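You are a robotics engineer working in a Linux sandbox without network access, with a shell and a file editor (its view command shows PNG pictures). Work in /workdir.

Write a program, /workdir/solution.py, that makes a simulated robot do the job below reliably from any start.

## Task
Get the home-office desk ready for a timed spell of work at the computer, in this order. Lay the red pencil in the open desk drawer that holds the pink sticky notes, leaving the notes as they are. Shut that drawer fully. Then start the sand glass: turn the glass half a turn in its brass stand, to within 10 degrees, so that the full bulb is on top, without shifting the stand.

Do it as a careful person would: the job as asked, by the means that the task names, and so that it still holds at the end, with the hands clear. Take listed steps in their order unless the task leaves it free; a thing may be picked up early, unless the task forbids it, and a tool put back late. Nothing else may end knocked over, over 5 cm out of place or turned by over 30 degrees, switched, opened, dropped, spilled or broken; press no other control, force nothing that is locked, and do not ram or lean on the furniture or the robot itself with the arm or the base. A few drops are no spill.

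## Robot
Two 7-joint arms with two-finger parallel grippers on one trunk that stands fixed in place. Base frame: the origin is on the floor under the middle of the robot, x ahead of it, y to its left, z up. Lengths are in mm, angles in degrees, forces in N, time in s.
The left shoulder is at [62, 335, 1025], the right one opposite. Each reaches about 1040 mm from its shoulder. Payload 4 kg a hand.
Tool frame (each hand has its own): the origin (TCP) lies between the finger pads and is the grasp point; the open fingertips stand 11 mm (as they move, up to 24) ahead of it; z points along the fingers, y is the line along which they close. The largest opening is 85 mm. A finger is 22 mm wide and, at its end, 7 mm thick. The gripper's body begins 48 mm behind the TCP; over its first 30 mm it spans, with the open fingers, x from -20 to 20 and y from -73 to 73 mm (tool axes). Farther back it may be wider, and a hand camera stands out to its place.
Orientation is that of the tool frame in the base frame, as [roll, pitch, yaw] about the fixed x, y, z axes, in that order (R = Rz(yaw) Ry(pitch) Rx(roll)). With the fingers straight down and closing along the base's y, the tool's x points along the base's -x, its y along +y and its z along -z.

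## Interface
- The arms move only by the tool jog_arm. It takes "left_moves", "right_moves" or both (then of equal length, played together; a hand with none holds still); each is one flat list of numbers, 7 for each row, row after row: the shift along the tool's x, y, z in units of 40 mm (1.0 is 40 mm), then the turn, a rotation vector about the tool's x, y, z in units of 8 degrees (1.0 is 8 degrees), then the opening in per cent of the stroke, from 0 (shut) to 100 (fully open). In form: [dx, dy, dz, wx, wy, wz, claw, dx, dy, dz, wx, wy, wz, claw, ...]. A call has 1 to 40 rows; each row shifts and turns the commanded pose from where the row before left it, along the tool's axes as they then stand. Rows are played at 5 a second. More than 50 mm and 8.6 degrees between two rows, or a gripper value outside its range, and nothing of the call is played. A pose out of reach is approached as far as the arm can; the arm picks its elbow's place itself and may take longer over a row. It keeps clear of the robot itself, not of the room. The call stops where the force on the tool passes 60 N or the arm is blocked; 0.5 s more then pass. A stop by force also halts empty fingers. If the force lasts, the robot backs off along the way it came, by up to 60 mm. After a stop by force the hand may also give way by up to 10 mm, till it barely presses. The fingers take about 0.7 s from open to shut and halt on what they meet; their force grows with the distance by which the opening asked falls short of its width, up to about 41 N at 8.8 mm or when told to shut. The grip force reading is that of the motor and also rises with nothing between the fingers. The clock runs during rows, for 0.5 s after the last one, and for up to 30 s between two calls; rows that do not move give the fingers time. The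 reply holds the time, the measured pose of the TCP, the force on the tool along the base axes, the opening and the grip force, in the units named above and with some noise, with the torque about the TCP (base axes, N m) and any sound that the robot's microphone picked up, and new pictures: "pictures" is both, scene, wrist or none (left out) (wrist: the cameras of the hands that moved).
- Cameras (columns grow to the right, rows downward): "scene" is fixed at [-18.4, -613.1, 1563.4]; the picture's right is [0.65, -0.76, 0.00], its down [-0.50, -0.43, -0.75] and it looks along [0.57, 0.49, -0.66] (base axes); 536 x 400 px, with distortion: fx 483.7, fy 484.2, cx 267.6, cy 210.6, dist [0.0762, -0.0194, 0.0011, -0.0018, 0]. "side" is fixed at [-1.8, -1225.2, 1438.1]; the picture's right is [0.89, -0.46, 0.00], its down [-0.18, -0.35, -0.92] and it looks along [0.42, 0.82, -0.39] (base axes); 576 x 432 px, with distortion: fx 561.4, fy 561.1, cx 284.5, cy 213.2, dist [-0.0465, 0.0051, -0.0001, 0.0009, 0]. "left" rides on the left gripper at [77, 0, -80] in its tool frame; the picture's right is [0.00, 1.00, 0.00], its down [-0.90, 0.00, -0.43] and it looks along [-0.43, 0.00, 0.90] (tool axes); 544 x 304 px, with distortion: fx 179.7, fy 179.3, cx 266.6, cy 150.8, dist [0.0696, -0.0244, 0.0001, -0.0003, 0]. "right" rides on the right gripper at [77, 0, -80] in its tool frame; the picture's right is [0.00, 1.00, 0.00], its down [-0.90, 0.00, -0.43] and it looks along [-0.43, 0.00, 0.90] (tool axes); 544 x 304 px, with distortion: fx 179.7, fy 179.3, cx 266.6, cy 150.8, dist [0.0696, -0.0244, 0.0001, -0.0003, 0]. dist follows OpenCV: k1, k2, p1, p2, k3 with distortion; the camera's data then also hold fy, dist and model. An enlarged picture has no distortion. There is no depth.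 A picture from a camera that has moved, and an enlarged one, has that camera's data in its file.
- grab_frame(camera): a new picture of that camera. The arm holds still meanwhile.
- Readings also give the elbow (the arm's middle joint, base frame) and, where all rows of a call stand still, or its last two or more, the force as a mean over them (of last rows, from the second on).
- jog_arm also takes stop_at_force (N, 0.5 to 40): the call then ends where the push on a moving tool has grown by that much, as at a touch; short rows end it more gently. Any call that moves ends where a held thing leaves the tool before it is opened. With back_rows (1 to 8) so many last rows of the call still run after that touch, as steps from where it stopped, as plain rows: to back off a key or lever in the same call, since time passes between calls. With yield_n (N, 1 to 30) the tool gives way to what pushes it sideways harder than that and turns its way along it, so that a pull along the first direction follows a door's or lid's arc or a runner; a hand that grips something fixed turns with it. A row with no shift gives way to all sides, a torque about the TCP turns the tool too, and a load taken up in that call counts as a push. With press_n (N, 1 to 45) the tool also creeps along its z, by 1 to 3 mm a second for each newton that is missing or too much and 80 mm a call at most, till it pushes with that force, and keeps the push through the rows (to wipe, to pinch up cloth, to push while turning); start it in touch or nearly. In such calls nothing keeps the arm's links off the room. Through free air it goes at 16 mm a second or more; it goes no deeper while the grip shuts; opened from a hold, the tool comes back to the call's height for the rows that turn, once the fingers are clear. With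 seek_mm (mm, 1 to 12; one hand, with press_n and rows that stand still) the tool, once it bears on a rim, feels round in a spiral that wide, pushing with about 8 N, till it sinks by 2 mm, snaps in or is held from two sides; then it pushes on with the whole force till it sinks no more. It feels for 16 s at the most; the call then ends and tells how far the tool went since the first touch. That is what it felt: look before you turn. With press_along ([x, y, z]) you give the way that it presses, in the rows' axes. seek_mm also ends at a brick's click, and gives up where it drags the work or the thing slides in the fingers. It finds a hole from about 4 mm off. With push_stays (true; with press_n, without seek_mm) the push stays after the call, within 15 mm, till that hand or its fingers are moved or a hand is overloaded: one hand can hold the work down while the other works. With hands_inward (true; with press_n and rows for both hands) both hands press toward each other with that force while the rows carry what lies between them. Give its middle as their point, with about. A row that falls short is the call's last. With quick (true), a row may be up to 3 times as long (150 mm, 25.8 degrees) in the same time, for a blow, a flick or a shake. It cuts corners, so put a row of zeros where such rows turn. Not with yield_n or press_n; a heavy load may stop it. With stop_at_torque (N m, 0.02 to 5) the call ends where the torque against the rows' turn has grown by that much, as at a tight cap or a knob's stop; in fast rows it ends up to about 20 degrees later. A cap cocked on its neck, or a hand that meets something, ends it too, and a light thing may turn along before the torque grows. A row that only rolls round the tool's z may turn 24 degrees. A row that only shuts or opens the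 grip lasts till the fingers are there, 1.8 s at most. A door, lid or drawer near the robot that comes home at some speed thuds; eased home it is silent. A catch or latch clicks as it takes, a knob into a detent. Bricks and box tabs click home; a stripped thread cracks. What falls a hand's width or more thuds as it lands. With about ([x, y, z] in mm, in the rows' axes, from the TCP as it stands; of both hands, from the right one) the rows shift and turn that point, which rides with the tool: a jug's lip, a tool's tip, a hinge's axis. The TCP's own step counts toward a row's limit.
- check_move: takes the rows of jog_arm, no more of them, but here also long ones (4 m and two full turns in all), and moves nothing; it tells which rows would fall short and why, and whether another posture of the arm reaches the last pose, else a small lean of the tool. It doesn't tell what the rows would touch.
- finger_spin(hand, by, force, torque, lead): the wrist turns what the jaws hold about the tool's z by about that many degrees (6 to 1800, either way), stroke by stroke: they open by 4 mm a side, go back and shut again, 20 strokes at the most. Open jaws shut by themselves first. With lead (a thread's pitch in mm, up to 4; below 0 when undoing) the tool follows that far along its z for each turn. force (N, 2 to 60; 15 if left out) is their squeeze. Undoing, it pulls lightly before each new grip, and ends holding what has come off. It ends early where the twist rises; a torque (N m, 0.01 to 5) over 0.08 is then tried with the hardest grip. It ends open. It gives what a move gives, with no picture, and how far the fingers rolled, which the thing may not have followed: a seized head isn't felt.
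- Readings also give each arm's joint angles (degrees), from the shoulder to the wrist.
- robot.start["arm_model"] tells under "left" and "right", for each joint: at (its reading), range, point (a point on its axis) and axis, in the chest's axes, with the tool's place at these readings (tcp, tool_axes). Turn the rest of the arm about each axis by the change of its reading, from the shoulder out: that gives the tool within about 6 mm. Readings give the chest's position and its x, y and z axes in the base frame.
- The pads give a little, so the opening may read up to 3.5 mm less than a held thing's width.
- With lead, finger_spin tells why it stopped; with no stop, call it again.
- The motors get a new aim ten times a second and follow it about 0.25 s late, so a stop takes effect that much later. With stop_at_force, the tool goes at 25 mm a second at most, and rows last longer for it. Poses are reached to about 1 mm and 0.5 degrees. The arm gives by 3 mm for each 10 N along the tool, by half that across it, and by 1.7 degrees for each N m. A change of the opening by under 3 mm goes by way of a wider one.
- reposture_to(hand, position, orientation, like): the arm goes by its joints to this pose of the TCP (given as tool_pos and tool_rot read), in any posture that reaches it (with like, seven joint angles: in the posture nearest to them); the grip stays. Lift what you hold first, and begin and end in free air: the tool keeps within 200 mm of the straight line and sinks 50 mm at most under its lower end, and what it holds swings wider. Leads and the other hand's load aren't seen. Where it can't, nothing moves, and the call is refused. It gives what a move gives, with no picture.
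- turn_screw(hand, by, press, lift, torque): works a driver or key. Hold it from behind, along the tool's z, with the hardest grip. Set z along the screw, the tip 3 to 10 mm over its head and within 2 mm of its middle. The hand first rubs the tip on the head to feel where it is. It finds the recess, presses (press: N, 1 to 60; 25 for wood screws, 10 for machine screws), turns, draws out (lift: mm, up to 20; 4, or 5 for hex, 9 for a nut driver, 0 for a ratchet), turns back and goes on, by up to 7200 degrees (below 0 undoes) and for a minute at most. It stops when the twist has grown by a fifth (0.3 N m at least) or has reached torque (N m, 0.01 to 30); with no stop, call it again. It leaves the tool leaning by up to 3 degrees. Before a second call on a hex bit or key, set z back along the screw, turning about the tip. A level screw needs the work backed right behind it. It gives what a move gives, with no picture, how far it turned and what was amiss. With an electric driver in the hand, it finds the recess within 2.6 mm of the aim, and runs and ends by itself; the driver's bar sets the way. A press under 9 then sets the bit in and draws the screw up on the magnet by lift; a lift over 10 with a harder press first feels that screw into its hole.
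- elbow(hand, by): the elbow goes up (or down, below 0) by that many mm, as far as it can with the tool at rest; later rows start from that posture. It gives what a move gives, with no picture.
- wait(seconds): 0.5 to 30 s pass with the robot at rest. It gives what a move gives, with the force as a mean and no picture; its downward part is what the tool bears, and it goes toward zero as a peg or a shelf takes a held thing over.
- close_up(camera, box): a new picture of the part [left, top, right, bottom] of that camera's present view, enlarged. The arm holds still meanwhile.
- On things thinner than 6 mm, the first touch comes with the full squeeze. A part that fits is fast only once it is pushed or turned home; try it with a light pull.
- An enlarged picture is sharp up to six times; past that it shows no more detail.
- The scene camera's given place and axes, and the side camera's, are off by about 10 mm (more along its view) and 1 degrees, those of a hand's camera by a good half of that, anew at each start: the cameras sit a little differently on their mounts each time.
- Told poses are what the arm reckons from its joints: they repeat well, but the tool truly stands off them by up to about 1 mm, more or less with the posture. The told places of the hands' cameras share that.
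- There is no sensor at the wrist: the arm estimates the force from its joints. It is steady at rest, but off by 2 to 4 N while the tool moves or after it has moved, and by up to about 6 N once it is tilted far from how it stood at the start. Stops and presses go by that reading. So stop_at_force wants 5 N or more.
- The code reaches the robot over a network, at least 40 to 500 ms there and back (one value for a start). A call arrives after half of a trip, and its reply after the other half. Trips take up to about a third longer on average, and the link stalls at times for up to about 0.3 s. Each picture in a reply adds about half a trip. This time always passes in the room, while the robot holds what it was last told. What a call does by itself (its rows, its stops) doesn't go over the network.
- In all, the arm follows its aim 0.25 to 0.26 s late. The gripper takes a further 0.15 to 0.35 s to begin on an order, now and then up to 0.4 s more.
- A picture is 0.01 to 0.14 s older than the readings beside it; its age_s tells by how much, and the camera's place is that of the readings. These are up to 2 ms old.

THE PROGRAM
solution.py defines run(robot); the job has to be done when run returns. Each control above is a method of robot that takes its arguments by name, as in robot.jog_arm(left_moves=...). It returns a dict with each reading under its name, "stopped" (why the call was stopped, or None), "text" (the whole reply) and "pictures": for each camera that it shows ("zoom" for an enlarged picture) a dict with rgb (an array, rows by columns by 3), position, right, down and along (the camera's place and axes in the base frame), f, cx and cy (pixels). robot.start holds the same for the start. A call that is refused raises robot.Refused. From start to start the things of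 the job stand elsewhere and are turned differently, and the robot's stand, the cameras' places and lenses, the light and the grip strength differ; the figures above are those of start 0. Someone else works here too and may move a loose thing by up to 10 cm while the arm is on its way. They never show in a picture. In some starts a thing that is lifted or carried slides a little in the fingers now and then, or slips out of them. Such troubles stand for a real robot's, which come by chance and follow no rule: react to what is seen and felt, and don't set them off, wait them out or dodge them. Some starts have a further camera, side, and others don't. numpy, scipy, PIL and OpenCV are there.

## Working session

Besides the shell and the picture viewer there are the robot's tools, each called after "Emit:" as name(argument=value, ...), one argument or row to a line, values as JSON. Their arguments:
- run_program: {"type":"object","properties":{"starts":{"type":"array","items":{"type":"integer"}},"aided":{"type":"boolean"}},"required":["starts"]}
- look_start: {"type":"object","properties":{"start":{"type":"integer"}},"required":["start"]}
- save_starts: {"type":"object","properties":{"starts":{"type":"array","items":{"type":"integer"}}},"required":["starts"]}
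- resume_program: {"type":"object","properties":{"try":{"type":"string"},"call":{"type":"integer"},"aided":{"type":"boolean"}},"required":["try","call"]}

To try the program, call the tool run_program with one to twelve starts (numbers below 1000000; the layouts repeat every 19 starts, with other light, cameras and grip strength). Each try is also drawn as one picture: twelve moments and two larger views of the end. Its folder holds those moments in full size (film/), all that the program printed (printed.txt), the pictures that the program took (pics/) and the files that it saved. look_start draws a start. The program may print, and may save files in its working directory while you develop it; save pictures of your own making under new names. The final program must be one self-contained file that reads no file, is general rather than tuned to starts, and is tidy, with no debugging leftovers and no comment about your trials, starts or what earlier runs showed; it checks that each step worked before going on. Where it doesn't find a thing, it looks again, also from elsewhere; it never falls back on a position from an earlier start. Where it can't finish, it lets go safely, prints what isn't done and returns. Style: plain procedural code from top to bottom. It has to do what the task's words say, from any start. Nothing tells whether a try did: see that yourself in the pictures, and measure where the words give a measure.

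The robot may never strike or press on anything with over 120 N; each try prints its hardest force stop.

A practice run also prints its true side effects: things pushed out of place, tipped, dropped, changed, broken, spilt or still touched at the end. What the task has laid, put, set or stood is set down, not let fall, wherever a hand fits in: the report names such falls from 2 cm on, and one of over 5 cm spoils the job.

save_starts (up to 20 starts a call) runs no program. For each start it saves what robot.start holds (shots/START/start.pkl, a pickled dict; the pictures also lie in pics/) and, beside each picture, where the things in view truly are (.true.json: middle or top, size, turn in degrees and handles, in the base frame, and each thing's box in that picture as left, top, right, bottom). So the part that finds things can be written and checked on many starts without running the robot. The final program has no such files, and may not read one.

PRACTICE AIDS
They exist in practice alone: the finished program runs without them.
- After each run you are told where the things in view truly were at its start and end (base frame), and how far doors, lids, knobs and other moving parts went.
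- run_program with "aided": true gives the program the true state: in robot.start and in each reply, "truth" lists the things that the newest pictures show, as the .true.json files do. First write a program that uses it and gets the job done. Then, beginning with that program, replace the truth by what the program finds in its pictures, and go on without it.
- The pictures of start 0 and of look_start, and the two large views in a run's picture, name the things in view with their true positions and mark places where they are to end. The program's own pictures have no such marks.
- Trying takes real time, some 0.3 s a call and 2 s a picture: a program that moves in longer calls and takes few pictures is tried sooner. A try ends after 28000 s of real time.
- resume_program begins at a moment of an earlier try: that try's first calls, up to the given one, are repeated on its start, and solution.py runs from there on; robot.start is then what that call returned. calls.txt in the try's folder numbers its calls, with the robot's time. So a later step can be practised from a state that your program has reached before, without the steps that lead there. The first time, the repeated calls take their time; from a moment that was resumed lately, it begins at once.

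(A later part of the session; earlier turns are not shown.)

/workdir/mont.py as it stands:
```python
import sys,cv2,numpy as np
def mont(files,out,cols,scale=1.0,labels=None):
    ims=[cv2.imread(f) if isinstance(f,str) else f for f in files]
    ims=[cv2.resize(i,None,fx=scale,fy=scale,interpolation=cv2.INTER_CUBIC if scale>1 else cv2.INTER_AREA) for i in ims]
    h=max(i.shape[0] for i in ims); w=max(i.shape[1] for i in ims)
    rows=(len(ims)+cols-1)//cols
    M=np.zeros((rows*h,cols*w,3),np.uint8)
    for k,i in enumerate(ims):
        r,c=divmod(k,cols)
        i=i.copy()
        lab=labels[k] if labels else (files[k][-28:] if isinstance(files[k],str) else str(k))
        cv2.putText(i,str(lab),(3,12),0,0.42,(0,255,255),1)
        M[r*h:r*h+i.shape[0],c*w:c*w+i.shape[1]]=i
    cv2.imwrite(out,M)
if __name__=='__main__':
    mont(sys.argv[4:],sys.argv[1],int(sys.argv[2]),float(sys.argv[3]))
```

View /workdir/v/a.png

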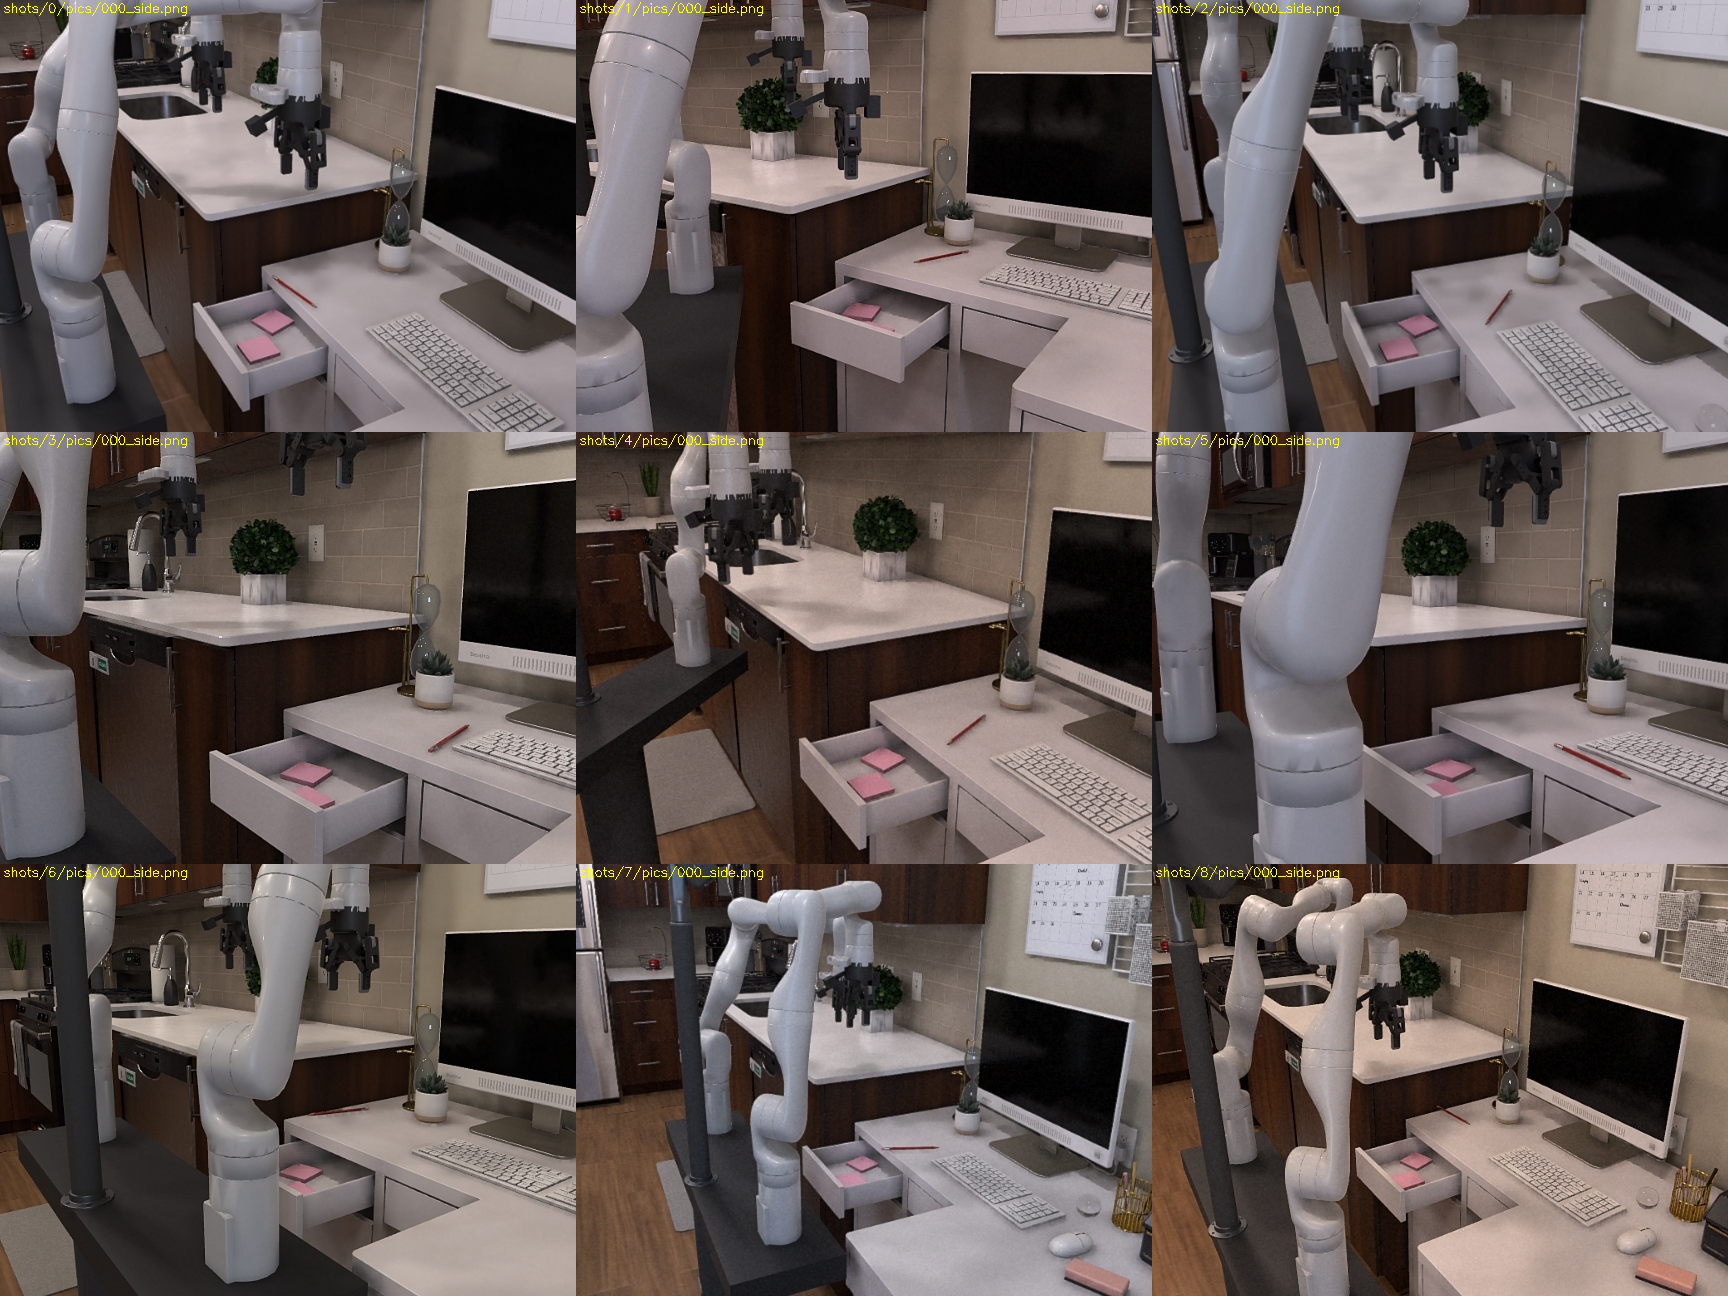

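View /workdir/v/b.png

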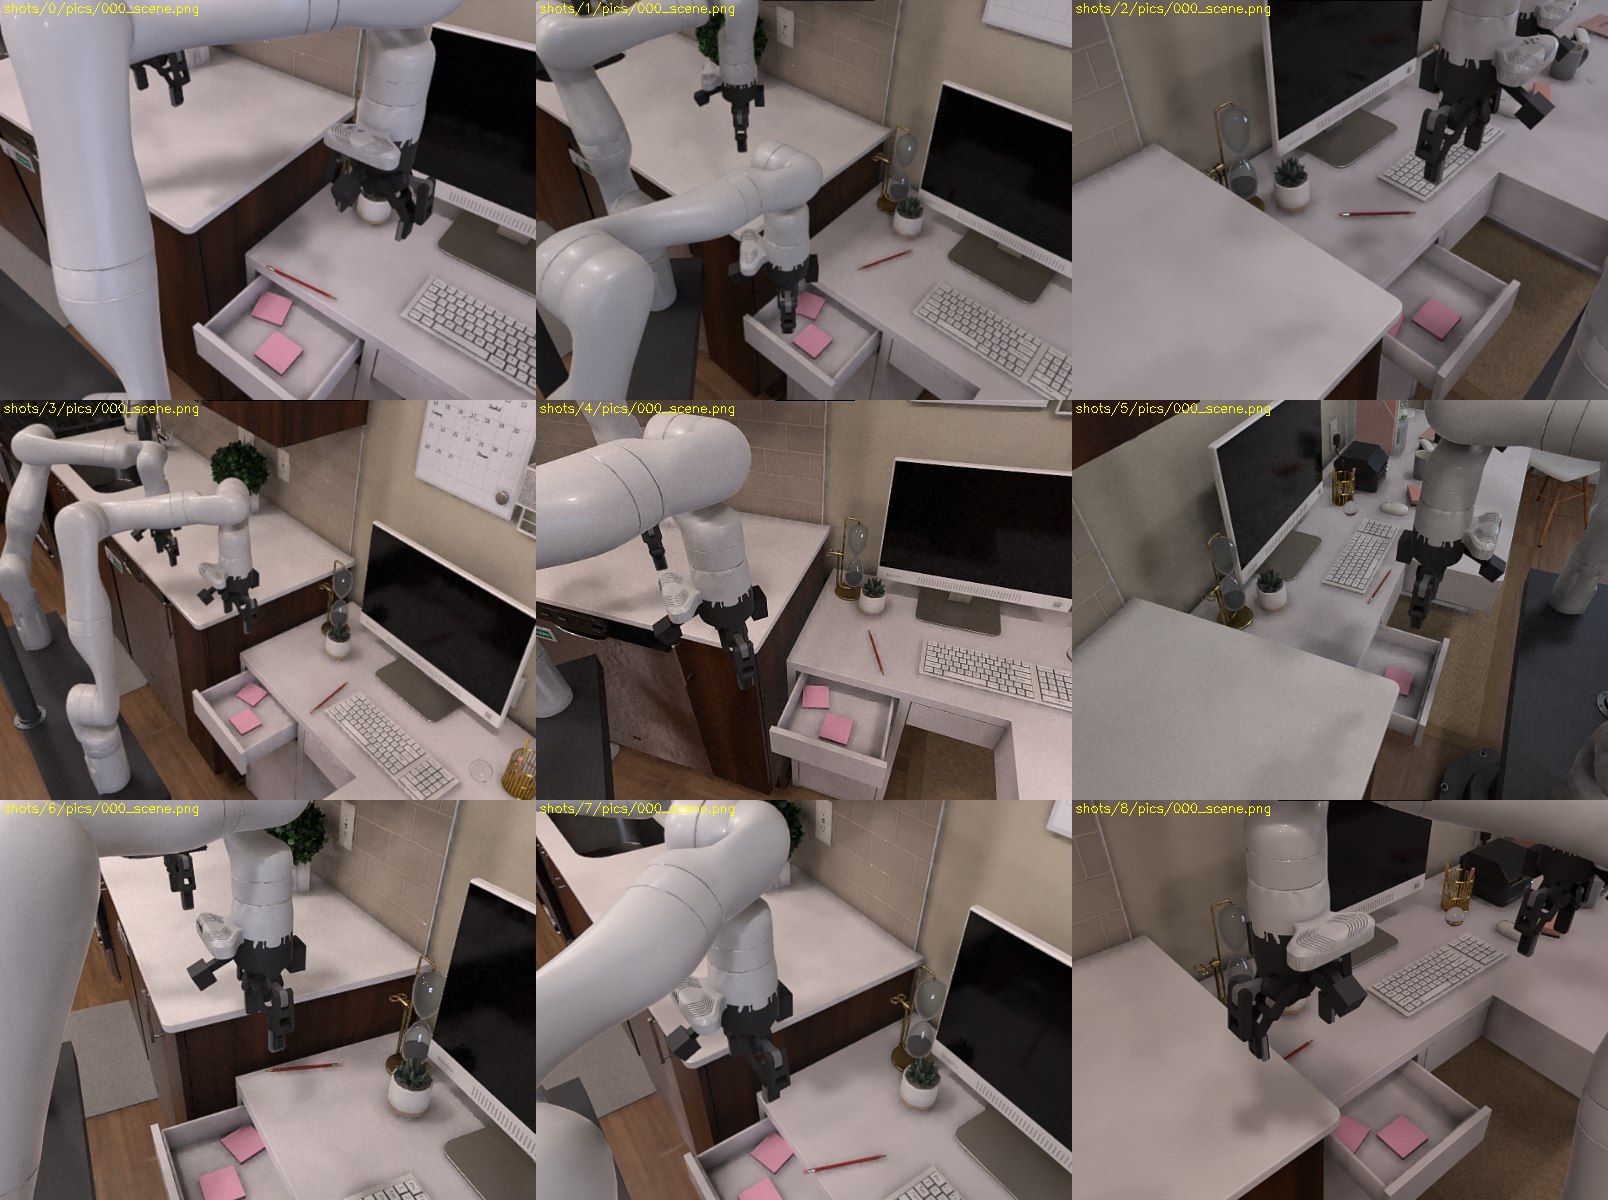

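View /workdir/v/c.png

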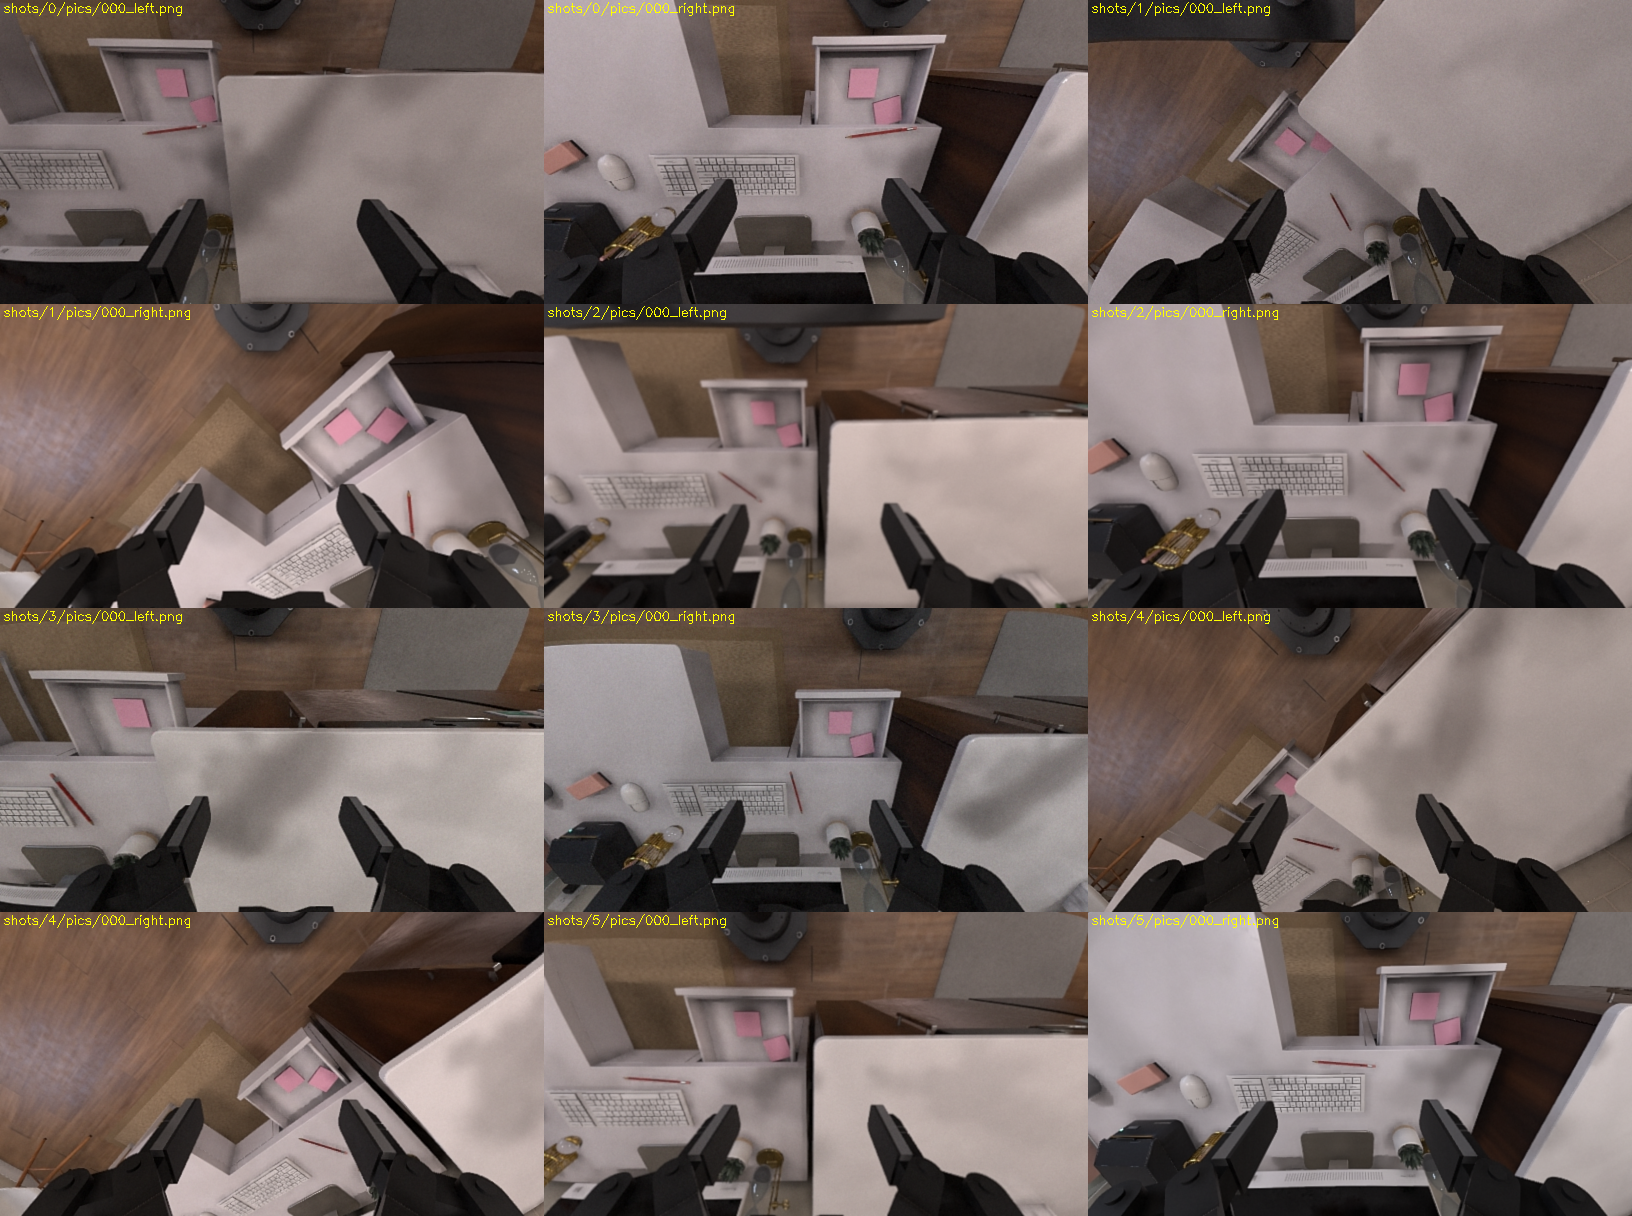

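```bash
cd /workdir; cat > solution.py <<'E'
import numpy as np
def run(robot):
    tr=robot.start['truth']
    for t in tr if isinstance(tr,list) else [tr]:
        if 'key' not in str(t)[:40]: print(t)
    for cam in ('scene','side'):
        p=robot.start['pictures'][cam]
        g=[t for t in tr if t['name']=='sand glass frame'][0]
        d=np.array(g['centre'])-p['position']
        u=p['cx']+p['f']*(d@p['right'])/(d@p['along']); v=p['cy']+p['f']*(d@p['down'])/(d@p['along'])
        robot.close_up(camera=cam,box=[int(u-80),int(v-60),int(u+80),int(v+70)])
E
```

```text
(no output)
```

Emit:
run_program(
  starts=[1,2,4],
  aided=true,
)

```text
start 1: the program ran to its end; ended at 0 s after 2 calls; force stops 0; side effects: none; picture: runs/002_start1/film.png
truly, at the start (base frame, mm): pencil middle [666.0, 414.0, 754.0], turned -159.0 degrees; left desk drawer floor top [496.0, 289.0, 637.0], turned -45.0 degrees; left desk drawer middle [496.0, 289.0, 656.0], slid to 200.0 (shut 0.0, open 320.0); sand glass frame middle [739.0, 637.0, 895.0], turned to 0.0 degrees (shut 0.0, open 180.0)
truly, at the end (base frame, mm): pencil middle [666.0, 414.0, 754.0], turned -159.0 degrees; left desk drawer floor top [496.0, 289.0, 637.0], turned -45.0 degrees; left desk drawer middle [496.0, 289.0, 656.0], slid to 200.0 (shut 0.0, open 320.0); sand glass frame middle [739.0, 637.0, 895.0], turned to 0.0 degrees (shut 0.0, open 180.0)
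truly, parts that move: left desk drawer slides from 0 (shut) to 320 (open) mm: 200 at the start, 200 to 200 on the way, 200 at the end; sand glass frame turns from 0 (shut) to 180 (open) degrees: 0 at the start, 0 to 0 on the way, 0 at the end
{'name': 'pencil', 'centre': [666.0, 414.0, 754.0], 'size': [172.0, 8.0, 8.0], 'yaw': -159.0, 'tilt': 0, 'foot_top_z': [750.0, 758.0]}
{'name': 'left desk drawer floor', 'top': [496.0, 289.0, 637.0], 'size': [245.0, 280.0], 'yaw': -45.0}
{'name': 'left desk drawer', 'centre': [496.0, 289.0, 656.0], 'handles': [[383.0, 176.0, 614.0]], 'moves': 'slides', 'axis': [-0.71, -0.71, 0.0], 'now': 200.0, 'shut_open': [0.0, 320.0]}
{'name': 'sand glass frame', 'centre': [739.0, 637.0, 895.0], 'handles': [[678.0, 698.0, 895.0]], 'moves': 'turns', 'axis': [0.71, -0.71, 0.0], 'pivot': [740.0, 636.0, 895.0], 'now': 0.0, 'shut_open': [0.0, 180.0]}

start 2: the program ran to its end; ended at 0 s after 2 calls; force stops 0; side effects: none; picture: runs/002_start2/film.png
truly, at the start (base frame, mm): pencil middle [615.0, -76.0, 754.0], turned -136.0 degrees; left desk drawer floor top [455.0, 3.0, 637.0], turned -90.0 degrees; left desk drawer middle [455.0, 3.0, 656.0], slid to 200.0 (shut 0.0, open 320.0); sand glass frame middle [854.0, 100.0, 895.0], turned to 0.0 degrees (shut 0.0, open 180.0); ctrl key middle [574.0, -202.0, 761.0], slid to -0.0 (shut 0.0, open 2.0); alt key middle [574.0, -227.0, 761.0], slid to -0.0 (shut 0.0, open 2.0); shift key middle [594.0, -212.0, 761.0], slid to -0.0 (shut 0.0, open 2.0); z key middle [594.0, -244.0, 761.0], slid to -0.0 (shut 0.0, open 2.0); caps key middle [615.0, -207.0, 761.0], slid to -0.0 (shut 0.0, open 2.0); x key middle [594.0, -263.0, 761.0], slid to -0.0 (shut 0.0, open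 2.0); space key middle [574.0, -292.0, 761.0], slid to -0.0 (shut 0.0, open 2.0); a key middle [615.0, -234.0, 761.0], slid to -0.0 (shut 0.0, open 2.0); c key middle [594.0, -283.0, 761.0], slid to -0.0 (shut 0.0, open 2.0); s key middle [615.0, -254.0, 761.0], slid to -0.0 (shut 0.0, open 2.0); tab key middle [635.0, -205.0, 761.0], slid to -0.0 (shut 0.0, open 2.0); q key middle [635.0, -229.0, 761.0], slid to -0.0 (shut 0.0, open 2.0)
truly, at the end (base frame, mm): pencil middle [615.0, -76.0, 754.0], turned -136.0 degrees; left desk drawer floor top [455.0, 3.0, 637.0], turned -90.0 degrees; left desk drawer middle [455.0, 3.0, 656.0], slid to 200.0 (shut 0.0, open 320.0); sand glass frame middle [854.0, 100.0, 895.0], turned to 0.0 degrees (shut 0.0, open 180.0); ctrl key middle [574.0, -202.0, 761.0], slid to -0.0 (shut 0.0, open 2.0); alt key middle [574.0, -227.0, 761.0], slid to -0.0 (shut 0.0, open 2.0); shift key middle [594.0, -212.0, 761.0], slid to -0.0 (shut 0.0, open 2.0); z key middle [594.0, -244.0, 761.0], slid to -0.0 (shut 0.0, open 2.0); caps key middle [615.0, -207.0, 761.0], slid to -0.0 (shut 0.0, open 2.0); x key middle [594.0, -263.0, 761.0], slid to -0.0 (shut 0.0, open 2.0); space key middle [574.0, -292.0, 761.0], slid to -0.0 (shut 0.0, open 2.0); a key middle [615.0, -234.0, 761.0], slid to -0.0 (shut 0.0, open 2.0); c key middle [594.0, -283.0, 761.0], slid to -0.0 (shut 0.0, open 2.0); s key middle [615.0, -254.0, 761.0], slid to -0.0 (shut 0.0, open 2.0); tab key middle [635.0, -205.0, 761.0], slid to -0.0 (shut 0.0, open 2.0); q key middle [635.0, -229.0, 761.0], slid to -0.0 (shut 0.0, open 2.0)
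truly, parts that move: left desk drawer slides from 0 (shut) to 320 (open) mm: 200 at the start, 200 to 200 on the way, 200 at the end; sand glass frame turns from 0 (shut) to 180 (open) degrees: 0 at the start, 0 to 0 on the way, 0 at the end; ctrl key slides from 0 (shut) to 2 (open) mm: -0 at the start, -0 to -0 on the way, -0 at the end; alt key slides from 0 (shut) to 2 (open) mm: -0 at the start, -0 to -0 on the way, -0 at the end; shift key slides from 0 (shut) to 2 (open) mm: -0 at the start, -0 to -0 on the way, -0 at the end; z key slides from 0 (shut) to 2 (open) mm: -0 at the start, -0 to -0 on the way, -0 at the end; caps key slides from 0 (shut) to 2 (open) mm: -0 at the start, -0 to -0 on the way, -0 at the end; x key slides from 0 (shut) to 2 (open) mm: -0 at the start, -0 to -0 on the way, -0 at the end
{'name': 'pencil', 'centre': [615.0, -76.0, 754.0], 'size': [172.0, 8.0, 8.0], 'yaw': -136.0, 'tilt': 0, 'foot_top_z': [750.0, 758.0]}
{'name': 'left desk drawer floor', 'top': [455.0, 3.0, 637.0], 'size': [245.0, 280.0], 'yaw': -90.0}
{'name': 'left desk drawer', 'centre': [455.0, 3.0, 656.0], 'handles': [[295.0, 3.0, 614.0]], 'moves': 'slides', 'axis': [-1.0, 0.0, 0.0], 'now': 200.0, 'shut_open': [0.0, 320.0]}
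{'name': 'sand glass frame', 'centre': [854.0, 100.0, 895.0], 'handles': [[854.0, 187.0, 895.0]], 'moves': 'turns', 'axis': [0.0, -1.0, 0.0], 'pivot': [854.0, 99.0, 895.0], 'now': 0.0, 'shut_open': [0.0, 180.0]}

start 4: the program ran to its end; ended at 1 s after 2 calls; force stops 0; side effects: none; picture: runs/002_start4/film.png
truly, at the start (base frame, mm): pencil middle [887.0, 104.0, 754.0], turned -111.0 degrees; left desk drawer floor top [744.0, 42.0, 637.0], turned -45.0 degrees; left desk drawer middle [744.0, 42.0, 656.0], slid to 200.0 (shut 0.0, open 320.0); sand glass frame middle [973.0, 376.0, 895.0], turned to 0.0 degrees (shut 0.0, open 180.0)
truly, at the end (base frame, mm): pencil middle [887.0, 104.0, 754.0], turned -111.0 degrees; left desk drawer floor top [744.0, 42.0, 637.0], turned -45.0 degrees; left desk drawer middle [744.0, 42.0, 656.0], slid to 200.0 (shut 0.0, open 320.0); sand glass frame middle [973.0, 376.0, 895.0], turned to 0.0 degrees (shut 0.0, open 180.0)
truly, parts that move: left desk drawer slides from 0 (shut) to 320 (open) mm: 200 at the start, 200 to 200 on the way, 200 at the end; sand glass frame turns from 0 (shut) to 180 (open) degrees: 0 at the start, 0 to 0 on the way, 0 at the end
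{'name': 'pencil', 'centre': [887.0, 104.0, 754.0], 'size': [172.0, 8.0, 8.0], 'yaw': -111.0, 'tilt': 0, 'foot_top_z': [750.0, 758.0]}
{'name': 'left desk drawer floor', 'top': [744.0, 42.0, 637.0], 'size': [245.0, 280.0], 'yaw': -45.0}
{'name': 'left desk drawer', 'centre': [744.0, 42.0, 656.0], 'handles': [[630.0, -72.0, 614.0]], 'moves': 'slides', 'axis': [-0.71, -0.71, 0.0], 'now': 200.0, 'shut_open': [0.0, 320.0]}
{'name': 'sand glass frame', 'centre': [973.0, 376.0, 895.0], 'handles': [[912.0, 437.0, 895.0]], 'moves': 'turns', 'axis': [0.71, -0.71, 0.0], 'pivot': [974.0, 375.0, 895.0], 'now': 0.0, 'shut_open': [0.0, 180.0]}
```

```bash
cd /workdir; ls -R runs/002_start1; python3 mont.py v/a.png 3 1 runs/002_start{1,2,4}/pics/*zoom*.png; python3 -c "
import cv2,glob
for f in glob.glob('runs/002*/pics/*.png'): print(f,cv2.imread(f).shape)"
```

```text
runs/002_start1:
calls.txt
film
film.png
pics
printed.txt
solution.py

runs/002_start1/film:
00_0s.png
01_0s.png
02_0s.png
03_0s.png
04_0s.png
05_0s.png
06_0s.png
07_0s.png
08_0s.png
09_0s.png
10_0s.png
11_0s.png

runs/002_start1/pics:
000_left.json
000_left.png
000_right.json
000_right.png
000_scene.json
000_scene.png
000_side.json
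000_side.png
001_zoom.json
001_zoom.png
002_zoom.json
002_zoom.png
runs/002_start2/pics/000_scene.png (400, 536, 3)
runs/002_start2/pics/000_left.png (304, 544, 3)
runs/002_start2/pics/000_right.png (304, 544, 3)
runs/002_start2/pics/001_zoom.png (396, 536, 3)
runs/002_start2/pics/002_zoom.png (435, 576, 3)
runs/002_start2/pics/000_side.png (432, 576, 3)
runs/002_start1/pics/000_scene.png (400, 536, 3)
runs/002_start1/pics/000_left.png (304, 544, 3)
runs/002_start1/pics/000_right.png (304, 544, 3)
runs/002_start1/pics/001_zoom.png (396, 536, 3)
runs/002_start1/pics/002_zoom.png (435, 576, 3)
runs/002_start1/pics/000_side.png (432, 576, 3)
runs/002_start4/pics/000_scene.png (400, 536, 3)
runs/002_start4/pics/000_left.png (304, 544, 3)
runs/002_start4/pics/000_right.png (304, 544, 3)
runs/002_start4/pics/001_zoom.png (396, 536, 3)
runs/002_start4/pics/002_zoom.png (435, 576, 3)
runs/002_start4/pics/000_side.png (432, 576, 3)
```

View /workdir/v/a.png

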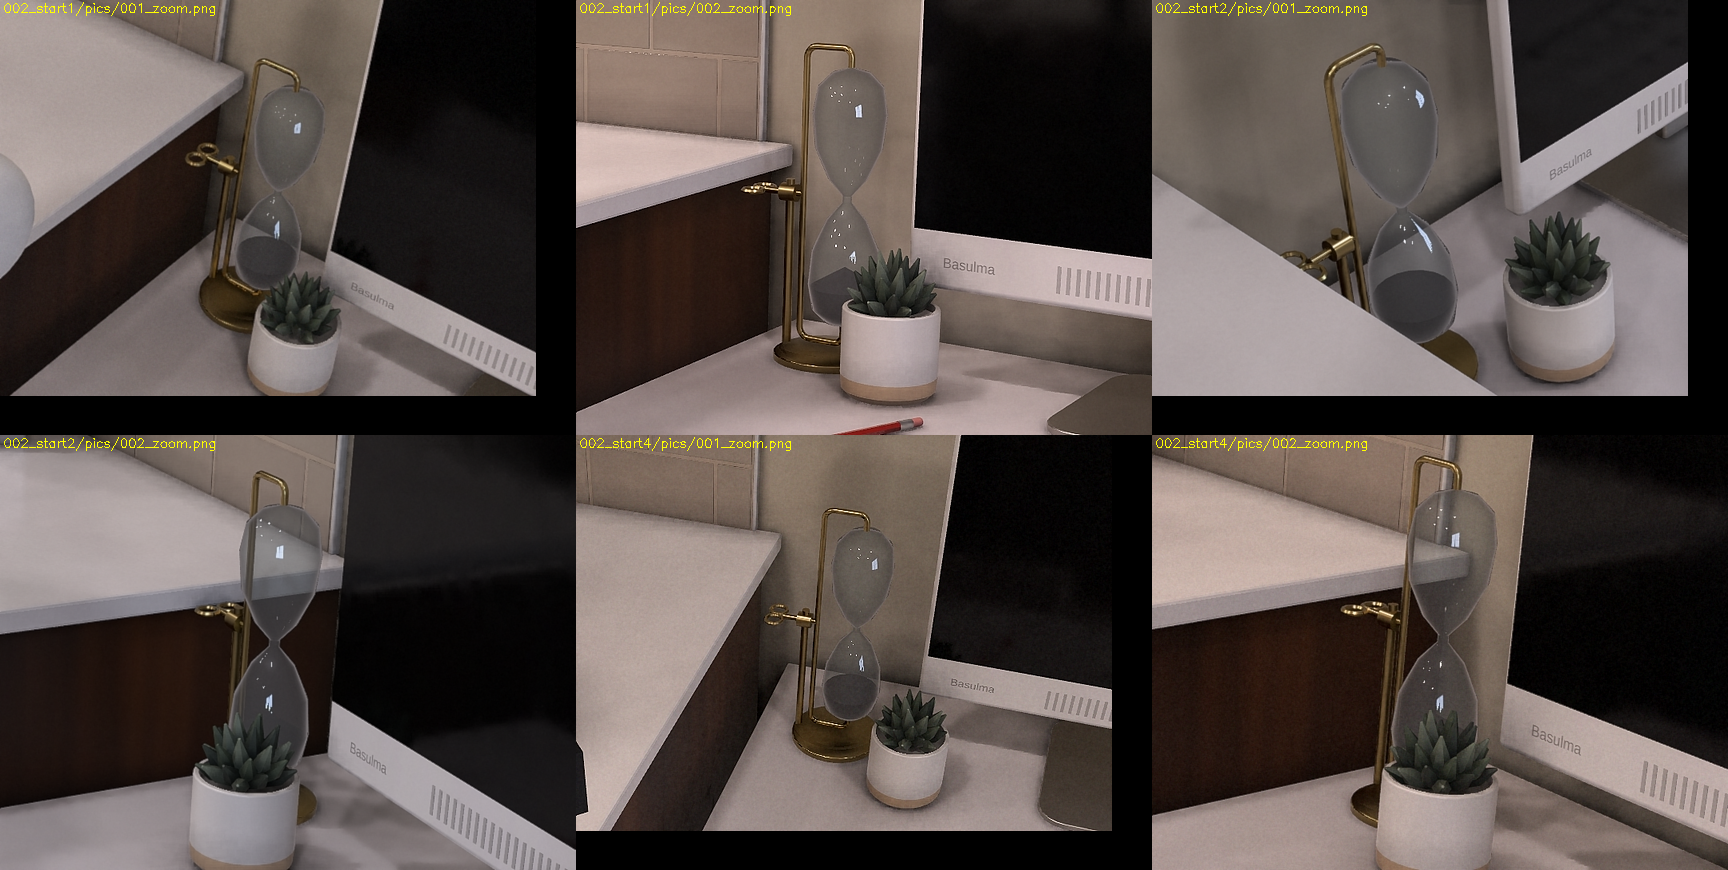

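```bash
cd /workdir; cat > lib0.py <<'E'
import numpy as np, cv2, pickle
from scipy.spatial.transform import Rotation as Rot
S={}
def unit(v):
    v=np.asarray(v,float); return v/np.linalg.norm(v)
def pose(h):
    r=S['last']; return np.array(r[h+'_tool_pos'],float),Rot.from_euler('xyz',r[h+'_tool_rot'],degrees=True).as_matrix()
def call(name,**k):
    r=getattr(S['robot'],name)(**k)
    if 'left_tool_pos' in r or 'right_tool_pos' in r: S['last']={**S['last'],**r}
    return r
def rows_to(p,R,way,grip,step=40,turn=8):
    rows=[]
    for q,Q in way:
        q=np.asarray(q,float)
        w=Rot.from_matrix(R.T@Q).as_rotvec()
        n=max(1,int(np.ceil(max(np.linalg.norm(q-p)/step,np.degrees(np.linalg.norm(w))/turn))))
        d=(q-p)/n; dR=Rot.from_rotvec(w/n).as_matrix()
        for i in range(n):
            rows.append([*(R.T@d/40),*(np.degrees(w/n)/8),grip]); R=R@dR
        p=q
    return rows
def move(h,way,grip,step=40,turn=8,**k):
    rows=rows_to(*pose(h),way,grip,step,turn)
    for i in range(0,len(rows),40):
        r=call('jog_arm',**{h+'_moves':[float(x) for row in rows[i:i+40] for x in row]},**k)
        if r['stopped']: print('stopped',r['stopped']); break
    p,R=pose(h)
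    print(h,'err',np.round(p-way[-1][0],1),round(np.degrees(Rot.from_matrix(R.T@way[-1][1]).magnitude()),2),'J',r[h+'_joint angles'],'F',r[h+'_contact_force'])
    return r
def frame(z,x):
    z=unit(z); x=np.asarray(x,float); x=unit(x-z*(x@z)); return np.column_stack([x,np.cross(z,x),z])
def truth_frame(tr):
    T={t['name']:t for t in tr}
    d=T['left desk drawer']; ex=-unit(d['axis'])
    D=np.column_stack([ex,np.cross([0,0,1],ex),[0,0,1]]); o=np.array([*d['centre'][:2],0.])
    return T,o,D
E
cat lib0.py > solution.py; cat >> solution.py <<'E'
def run(robot):
    S['robot']=robot; S['last']=robot.start
    T,o,D=truth_frame(robot.start['truth'])
    W=lambda *p:o+D@np.array(p,float)
    g=D.T@(np.array(T['sand glass frame']['centre'])-o)
    log=[]
    def snap(cam,box=None):
        r=call('grab_frame',camera=cam) if box is None else call('close_up',camera=cam,box=box)
        log.append((cam,r['pictures'],{k:v for k,v in S['last'].items() if k not in('pictures','scene','side','left','right')}))
        return r
    h='right'
    dn=D@frame([0,0,-1],[-1,0,0])
    r=move(h,[(W(-50,-20,900),dn)],100); print(r['text']); r=snap(h); print(r.keys(), r['text'])
    snap(h,[136,0,408,200])
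    move(h,[(W(-60,-60,800),dn)],100); snap(h); snap('scene'); snap('side')
    move(h,[(W(60,-60,1000),dn)],0); snap(h); snap('scene'); snap('side')
    side=D@frame([0,0,-1],[0,-1,0])
    up=D@frame([1,0,-0.5],[1,0,0])
    for name,Rm in (('side',side),('side2',D@frame([0,0,-1],[0,1,0]))):
        rows=rows_to(*pose(h),[(W(60,-60,1000),Rm)],0)
        r=robot.check_move(right_moves=[float(x) for row in rows for x in row]); print(name,r)
    r=call('reposture_to',hand=h,position=[float(x) for x in W(g[0]-200,g[1]-30,1000)],orientation=[float(x) for x in Rot.from_matrix(up).as_euler('xyz',degrees=True)])
    print(r['text'])
    snap(h); snap('scene'); snap('side')
    up=D@frame([1,0,-0.1],[0,0,1])
    move(h,[(W(g[0]-170,g[1],920),up)],100); snap(h); snap(h,[170,0,370,200]); snap('scene'); snap('side')
    up=D@frame([1,0.6,-0.1],[0,0,1])
    move(h,[(W(g[0]-170,g[1]-130,950),up)],100); snap(h); snap(h,[170,0,370,200])
    up=D@frame([1,0,-0.7],[0,0,1])
    move(h,[(W(g[0]-130,g[1],1050),up)],100); snap(h); snap(h,[170,0,370,200])
    pickle.dump((o,D,g,log),open('log.pkl','wb'))
E
```

```text
(no output)
```

Emit:
run_program(
  starts=[9],
  aided=true,
)

```text
start 9: the program ran to its end; ended at 21 s after 28 calls; force stops 0; side effects: none; picture: runs/003_start9/film.png
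truly, at the start (base frame, mm): pencil middle [627.0, -124.0, 754.0], turned -54.0 degrees; left desk drawer floor top [455.0, -96.0, 637.0], turned -90.0 degrees; left desk drawer middle [455.0, -96.0, 656.0], slid to 200.0 (shut 0.0, open 320.0); sand glass frame middle [822.0, -22.0, 895.0], turned to 0.0 degrees (shut 0.0, open 180.0); ctrl key middle [574.0, -302.0, 761.0], slid to -0.0 (shut 0.0, open 2.0); alt key middle [574.0, -327.0, 761.0], slid to -0.0 (shut 0.0, open 2.0); shift key middle [594.0, -312.0, 761.0], slid to -0.0 (shut 0.0, open 2.0); caps key middle [615.0, -307.0, 761.0], slid to -0.0 (shut 0.0, open 2.0); z key middle [594.0, -344.0, 761.0], slid to -0.0 (shut 0.0, open 2.0); tab key middle [635.0, -305.0, 761.0], slid to -0.0 (shut 0.0, open 2.0); a key middle [615.0, -334.0, 761.0], slid to -0.0 (shut 0.0, open 2.0); x key middle [594.0, -363.0, 761.0], slid to -0.0 (shut 0.0, open 2.0); one key middle [656.0, -300.0, 761.0], slid to -0.0 (shut 0.0, open 2.0); q key middle [635.0, -329.0, 761.0], slid to -0.0 (shut 0.0, open 2.0); s key middle [615.0, -353.0, 761.0], slid to -0.0 (shut 0.0, open 2.0); space key middle [574.0, -392.0, 761.0], slid to -0.0 (shut 0.0, open 2.0)
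truly, at the end (base frame, mm): pencil middle [627.0, -124.0, 754.0], turned -54.0 degrees; left desk drawer floor top [455.0, -96.0, 637.0], turned -90.0 degrees; left desk drawer middle [455.0, -96.0, 656.0], slid to 200.0 (shut 0.0, open 320.0); sand glass frame middle [822.0, -22.0, 895.0], turned to 0.0 degrees (shut 0.0, open 180.0); potted succulent middle [754.0, -103.0, 810.0], turned -90.0 degrees; sand glass middle [822.0, -11.0, 828.0], turned -90.0 degrees; computer screen middle [862.0, -368.0, 1015.0], turned to -0.0 degrees (shut 0.0, open 18.0); one key middle [656.0, -300.0, 761.0], slid to -0.0 (shut 0.0, open 2.0); esc key middle [676.0, -305.0, 761.0], slid to -0.0 (shut 0.0, open 2.0); tab key middle [635.0, -305.0, 761.0], slid to -0.0 (shut 0.0, open 2.0); caps key middle [615.0, -307.0, 761.0], slid to -0.0 (shut 0.0, open 2.0); two key middle [656.0, -319.0, 761.0], slid to -0.0 (shut 0.0, open 2.0); ctrl key middle [574.0, -302.0, 761.0], slid to -0.0 (shut 0.0, open 2.0); shift key middle [594.0, -312.0, 761.0], slid to -0.0 (shut 0.0, open 2.0); function one key middle [676.0, -329.0, 761.0], slid to -0.0 (shut 0.0, open 2.0); q key middle [635.0, -329.0, 761.0], slid to -0.0 (shut 0.0, open 2.0)
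truly, parts that move: left desk drawer slides from 0 (shut) to 320 (open) mm: 200 at the start, 200 to 200 on the way, 200 at the end; sand glass frame turns from 0 (shut) to 180 (open) degrees: 0 at the start, 0 to 0 on the way, 0 at the end; ctrl key slides from 0 (shut) to 2 (open) mm: -0 at the start, -0 to -0 on the way, -0 at the end; alt key slides from 0 (shut) to 2 (open) mm: -0 at the start, -0 to -0 on the way, -0 at the end; shift key slides from 0 (shut) to 2 (open) mm: -0 at the start, -0 to -0 on the way, -0 at the end; caps key slides from 0 (shut) to 2 (open) mm: -0 at the start, -0 to -0 on the way, -0 at the end; z key slides from 0 (shut) to 2 (open) mm: -0 at the start, -0 to -0 on the way, -0 at the end; tab key slides from 0 (shut) to 2 (open) mm: -0 at the start, -0 to -0 on the way, -0 at the end
], 'handles': [[615.0, -307.0, 762.0]], 'moves': 'slides', 'axis': [0.0, 0.0, -1.0], 'now': -0.0, 'shut_open': [0.0, 2.0]}, {'name': 'tab key', 'centre': [635.0, -305.0, 761.0], 'handles': [[635.0, -305.0, 762.0]], 'moves': 'slides', 'axis': [0.0, 0.0, -1.0], 'now': -0.0, 'shut_open': [0.0, 2.0]}, {'name': 'one key', 'centre': [656.0, -300.0, 761.0], 'handles': [[656.0, -300.0, 762.0]], 'moves': 'slides', 'axis': [0.0, 0.0, -1.0], 'now': -0.0, 'shut_open': [0.0, 2.0]}, {'name': 'z key', 'centre': [594.0, -344.0, 761.0], 'handles': [[594.0, -344.0, 762.0]], 'moves': 'slides', 'axis': [0.0, 0.0, -1.0], 'now': -0.0, 'shut_open': [0.0, 2.0]}, {'name': 'a key', 'centre': [615.0, -334.0, 761.0], 'handles': [[615.0, -334.0, 762.0]], 'moves': 'slides', 'axis': [0.0, 0.0, -1.0], 'now': -0.0, 'shut_open': [0.0, 2.0]}, {'name': 'potted succulent', 'centre': [754.0, -103.0, 810.0], 'size': [80.0, 80.0, 120.0], 'yaw': -90.0, 'tilt': 0, 'foot_top_z': [750.0, 870.0]},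 {'name': 'q key', 'centre': [635.0, -329.0, 761.0], 'handles': [[635.0, -329.0, 762.0]], 'moves': 'slides', 'axis': [0.0, 0.0, -1.0], 'now': -0.0, 'shut_open': [0.0, 2.0]}, {'name': 'two key', 'centre': [656.0, -319.0, 761.0], 'handles': [[656.0, -319.0, 762.0]], 'moves': 'slides', 'axis': [0.0, 0.0, -1.0], 'now': -0.0, 'shut_open': [0.0, 2.0]}, {'name': 'esc key', 'centre': [676.0, -305.0, 761.0], 'handles': [[676.0, -305.0, 762.0]], 'moves': 'slides', 'axis': [0.0, 0.0, -1.0], 'now': -0.0, 'shut_open': [0.0, 2.0]}], 'pictures': {}}
time_s: 12.7
left_tool_pos: [418.7, 190.4, 1129.2]
left_tool_rot: [-180.0, 0.0, -180.0]
left_contact_force: [0.1, 1.0, 1.5]
left_torque: [0.04, -0.08, -0.12]
left_finger_gap: 85.1
left_grip_force: 0.1
left_joint angles: [-7.8, 12.7, -37.5, 79.6, 7.7, 90.3, 151.0]
left_elbow: [147.1, 348.9, 1436.1]
right_tool_pos: [621.8, -51.5, 999.9]
right_tool_rot: [179.9, -63.4, 0.0]
right_contact_force: [-1.3, -0.8, -2.0]
right_torque: [-0.31, -0.18, -0.2]
right_finger_gap: 0.0
right_grip_force: 27.1
right_joint angles: [52.1, 30.0, 11.0, 113.5, -68.4, -37.1, 35.8]
right_elbow: [193.8, -167.1, 1388.9]
chest position: [0.1, 0.1, 1024.9]
chest axes: [[1.0, 0.0, 0.0], [0.0, 1.0, 0.0], [0.0, 0.0, 1.0]]
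right err [ 0.3 -0.5  0.4] 0.1 J [53.5, 56.5, 9.1, 111.3, -50.3, -70.4, 4.7] F [-1.9, -2.4, -2.2]
right err [-0.5  0.9 -0.5] 0.17 J [22.8, 53.7, 26.8, 129.5, 25.1, -94.1, -19.3] F [-1.3, -2.6, -1.8]
right err [ 0.9 -1.5  0.8] 0.26 J [72.5, 40.0, 57.3, 90.5, -9.8, 16.1, -29.7] F [0.0, -1.2, -1.0]
```

```bash
cd /workdir; cut -c1-400 runs/003_start9/printed.txt | grep -v -E '^(left|right)_|chest' | head -40; ls runs/003_start9 runs/003_start9/pics; cat runs/003_start9/calls.txt | cut -c1-150; python3 mont.py v/a.png 3 1 $(ls runs/003_start9/pics/*.png | tail -n +5 | head -12);  python3 mont.py v/b.png 3 1 $(ls runs/003_start9/pics/*.png | tail -n +17)
```

```text
right err [-0.4  0.2 -0.7] 0.1 J [2.1, 29.7, -42.3, 106.0, 24.5, 53.8, 124.4] F [0.7, 0.5, 1.3]
time_s: 1.6
right joints allow a turn about the tool's z of: [360.0, -90.0]
dict_keys(['stopped', 'text', 'taken', 'truth', 'pictures']) taken
right err [0.6 0.2 0.5] 0.14 J [3.0, 37.2, -34.2, 117.3, 35.1, 36.0, 118.8] F [0.7, 1.1, 0.9]
right err [-0.5 -0.7  0.2] 0.28 J [-5.5, 32.8, -44.6, 80.0, 23.0, 76.2, 140.1] F [0.3, 0.3, 0.4]
side {'stopped': None, 'text': 'right hand would fall short: row 10, 11, 12 (row 10: joint 6, 7 at its end (1 is at the shoulder); short by 2.0 mm and 4.0 degrees; another posture of the arm reaches the last pose)', 'right hand would fall short': 'row 10, 11, 12 (row 10: joint 6, 7 at its end (1 is at the shoulder); short by 2.0 mm and 4.0 degrees; another posture of the arm reaches the last pose)
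side2 {'stopped': None, 'text': 'every row is in reach', 'every row is in reach': '', 'truth': [{'name': 'pencil', 'centre': [627.0, -124.0, 754.0], 'size': [172.0, 8.0, 8.0], 'yaw': -54.0, 'tilt': 0, 'foot_top_z': [750.0, 758.0]}, {'name': 'left desk drawer floor', 'top': [455.0, -96.0, 637.0], 'size': [245.0, 280.0], 'yaw': -90.0}, {'name': 'left desk drawer', 'centre': [455.0, -96.0, 656.0], 'h
time_s: 12.7
right err [ 0.3 -0.5  0.4] 0.1 J [53.5, 56.5, 9.1, 111.3, -50.3, -70.4, 4.7] F [-1.9, -2.4, -2.2]
right err [-0.5  0.9 -0.5] 0.17 J [22.8, 53.7, 26.8, 129.5, 25.1, -94.1, -19.3] F [-1.3, -2.6, -1.8]
right err [ 0.9 -1.5  0.8] 0.26 J [72.5, 40.0, 57.3, 90.5, -9.8, 16.1, -29.7] F [0.0, -1.2, -1.0]
runs/003_start9:
calls.txt
film
film.png
log.pkl
pics
printed.txt
solution.py

runs/003_start9/pics:
000_left.json
000_left.png
000_right.json
000_right.png
000_scene.json
000_scene.png
000_side.json
000_side.png
002_right.json
002_right.png
003_zoom.json
003_zoom.png
005_right.json
005_right.png
006_scene.json
006_scene.png
007_side.json
007_side.png
009_right.json
009_right.png
010_scene.json
010_scene.png
011_side.json
011_side.png
016_right.json
016_right.png
017_scene.json
017_scene.png
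018_side.json
018_side.png
020_right.json
020_right.png
021_zoom.json
021_zoom.png
022_scene.json
022_scene.png
023_side.json
023_side.png
025_right.json
025_right.png
026_zoom.json
026_zoom.png
029_right.json
029_right.png
030_zoom.json
030_zoom.png
1 1.6 s jog_arm
2 1.7 s grab_frame
3 1.9 s close_up
4 3.1 s jog_arm
5 3.3 s grab_frame
6 3.5 s grab_frame
7 3.6 s grab_frame
8 5.5 s jog_arm
9 5.6 s grab_frame
10 5.8 s grab_frame
11 5.9 s grab_frame
12 6.1 s check_move
13 6.2 s check_move
14 12.7 s reposture_to
15 12.8 s grab_frame
16 13.0 s grab_frame
17 13.2 s grab_frame
18 14.7 s jog_arm
19 14.8 s grab_frame
20 15.0 s close_up
21 15.2 s grab_frame
22 15.3 s grab_frame
23 17.4 s jog_arm
24 17.5 s grab_frame
25 17.7 s close_up
26 20.4 s jog_arm
27 20.5 s grab_frame
28 20.6 s close_up
```

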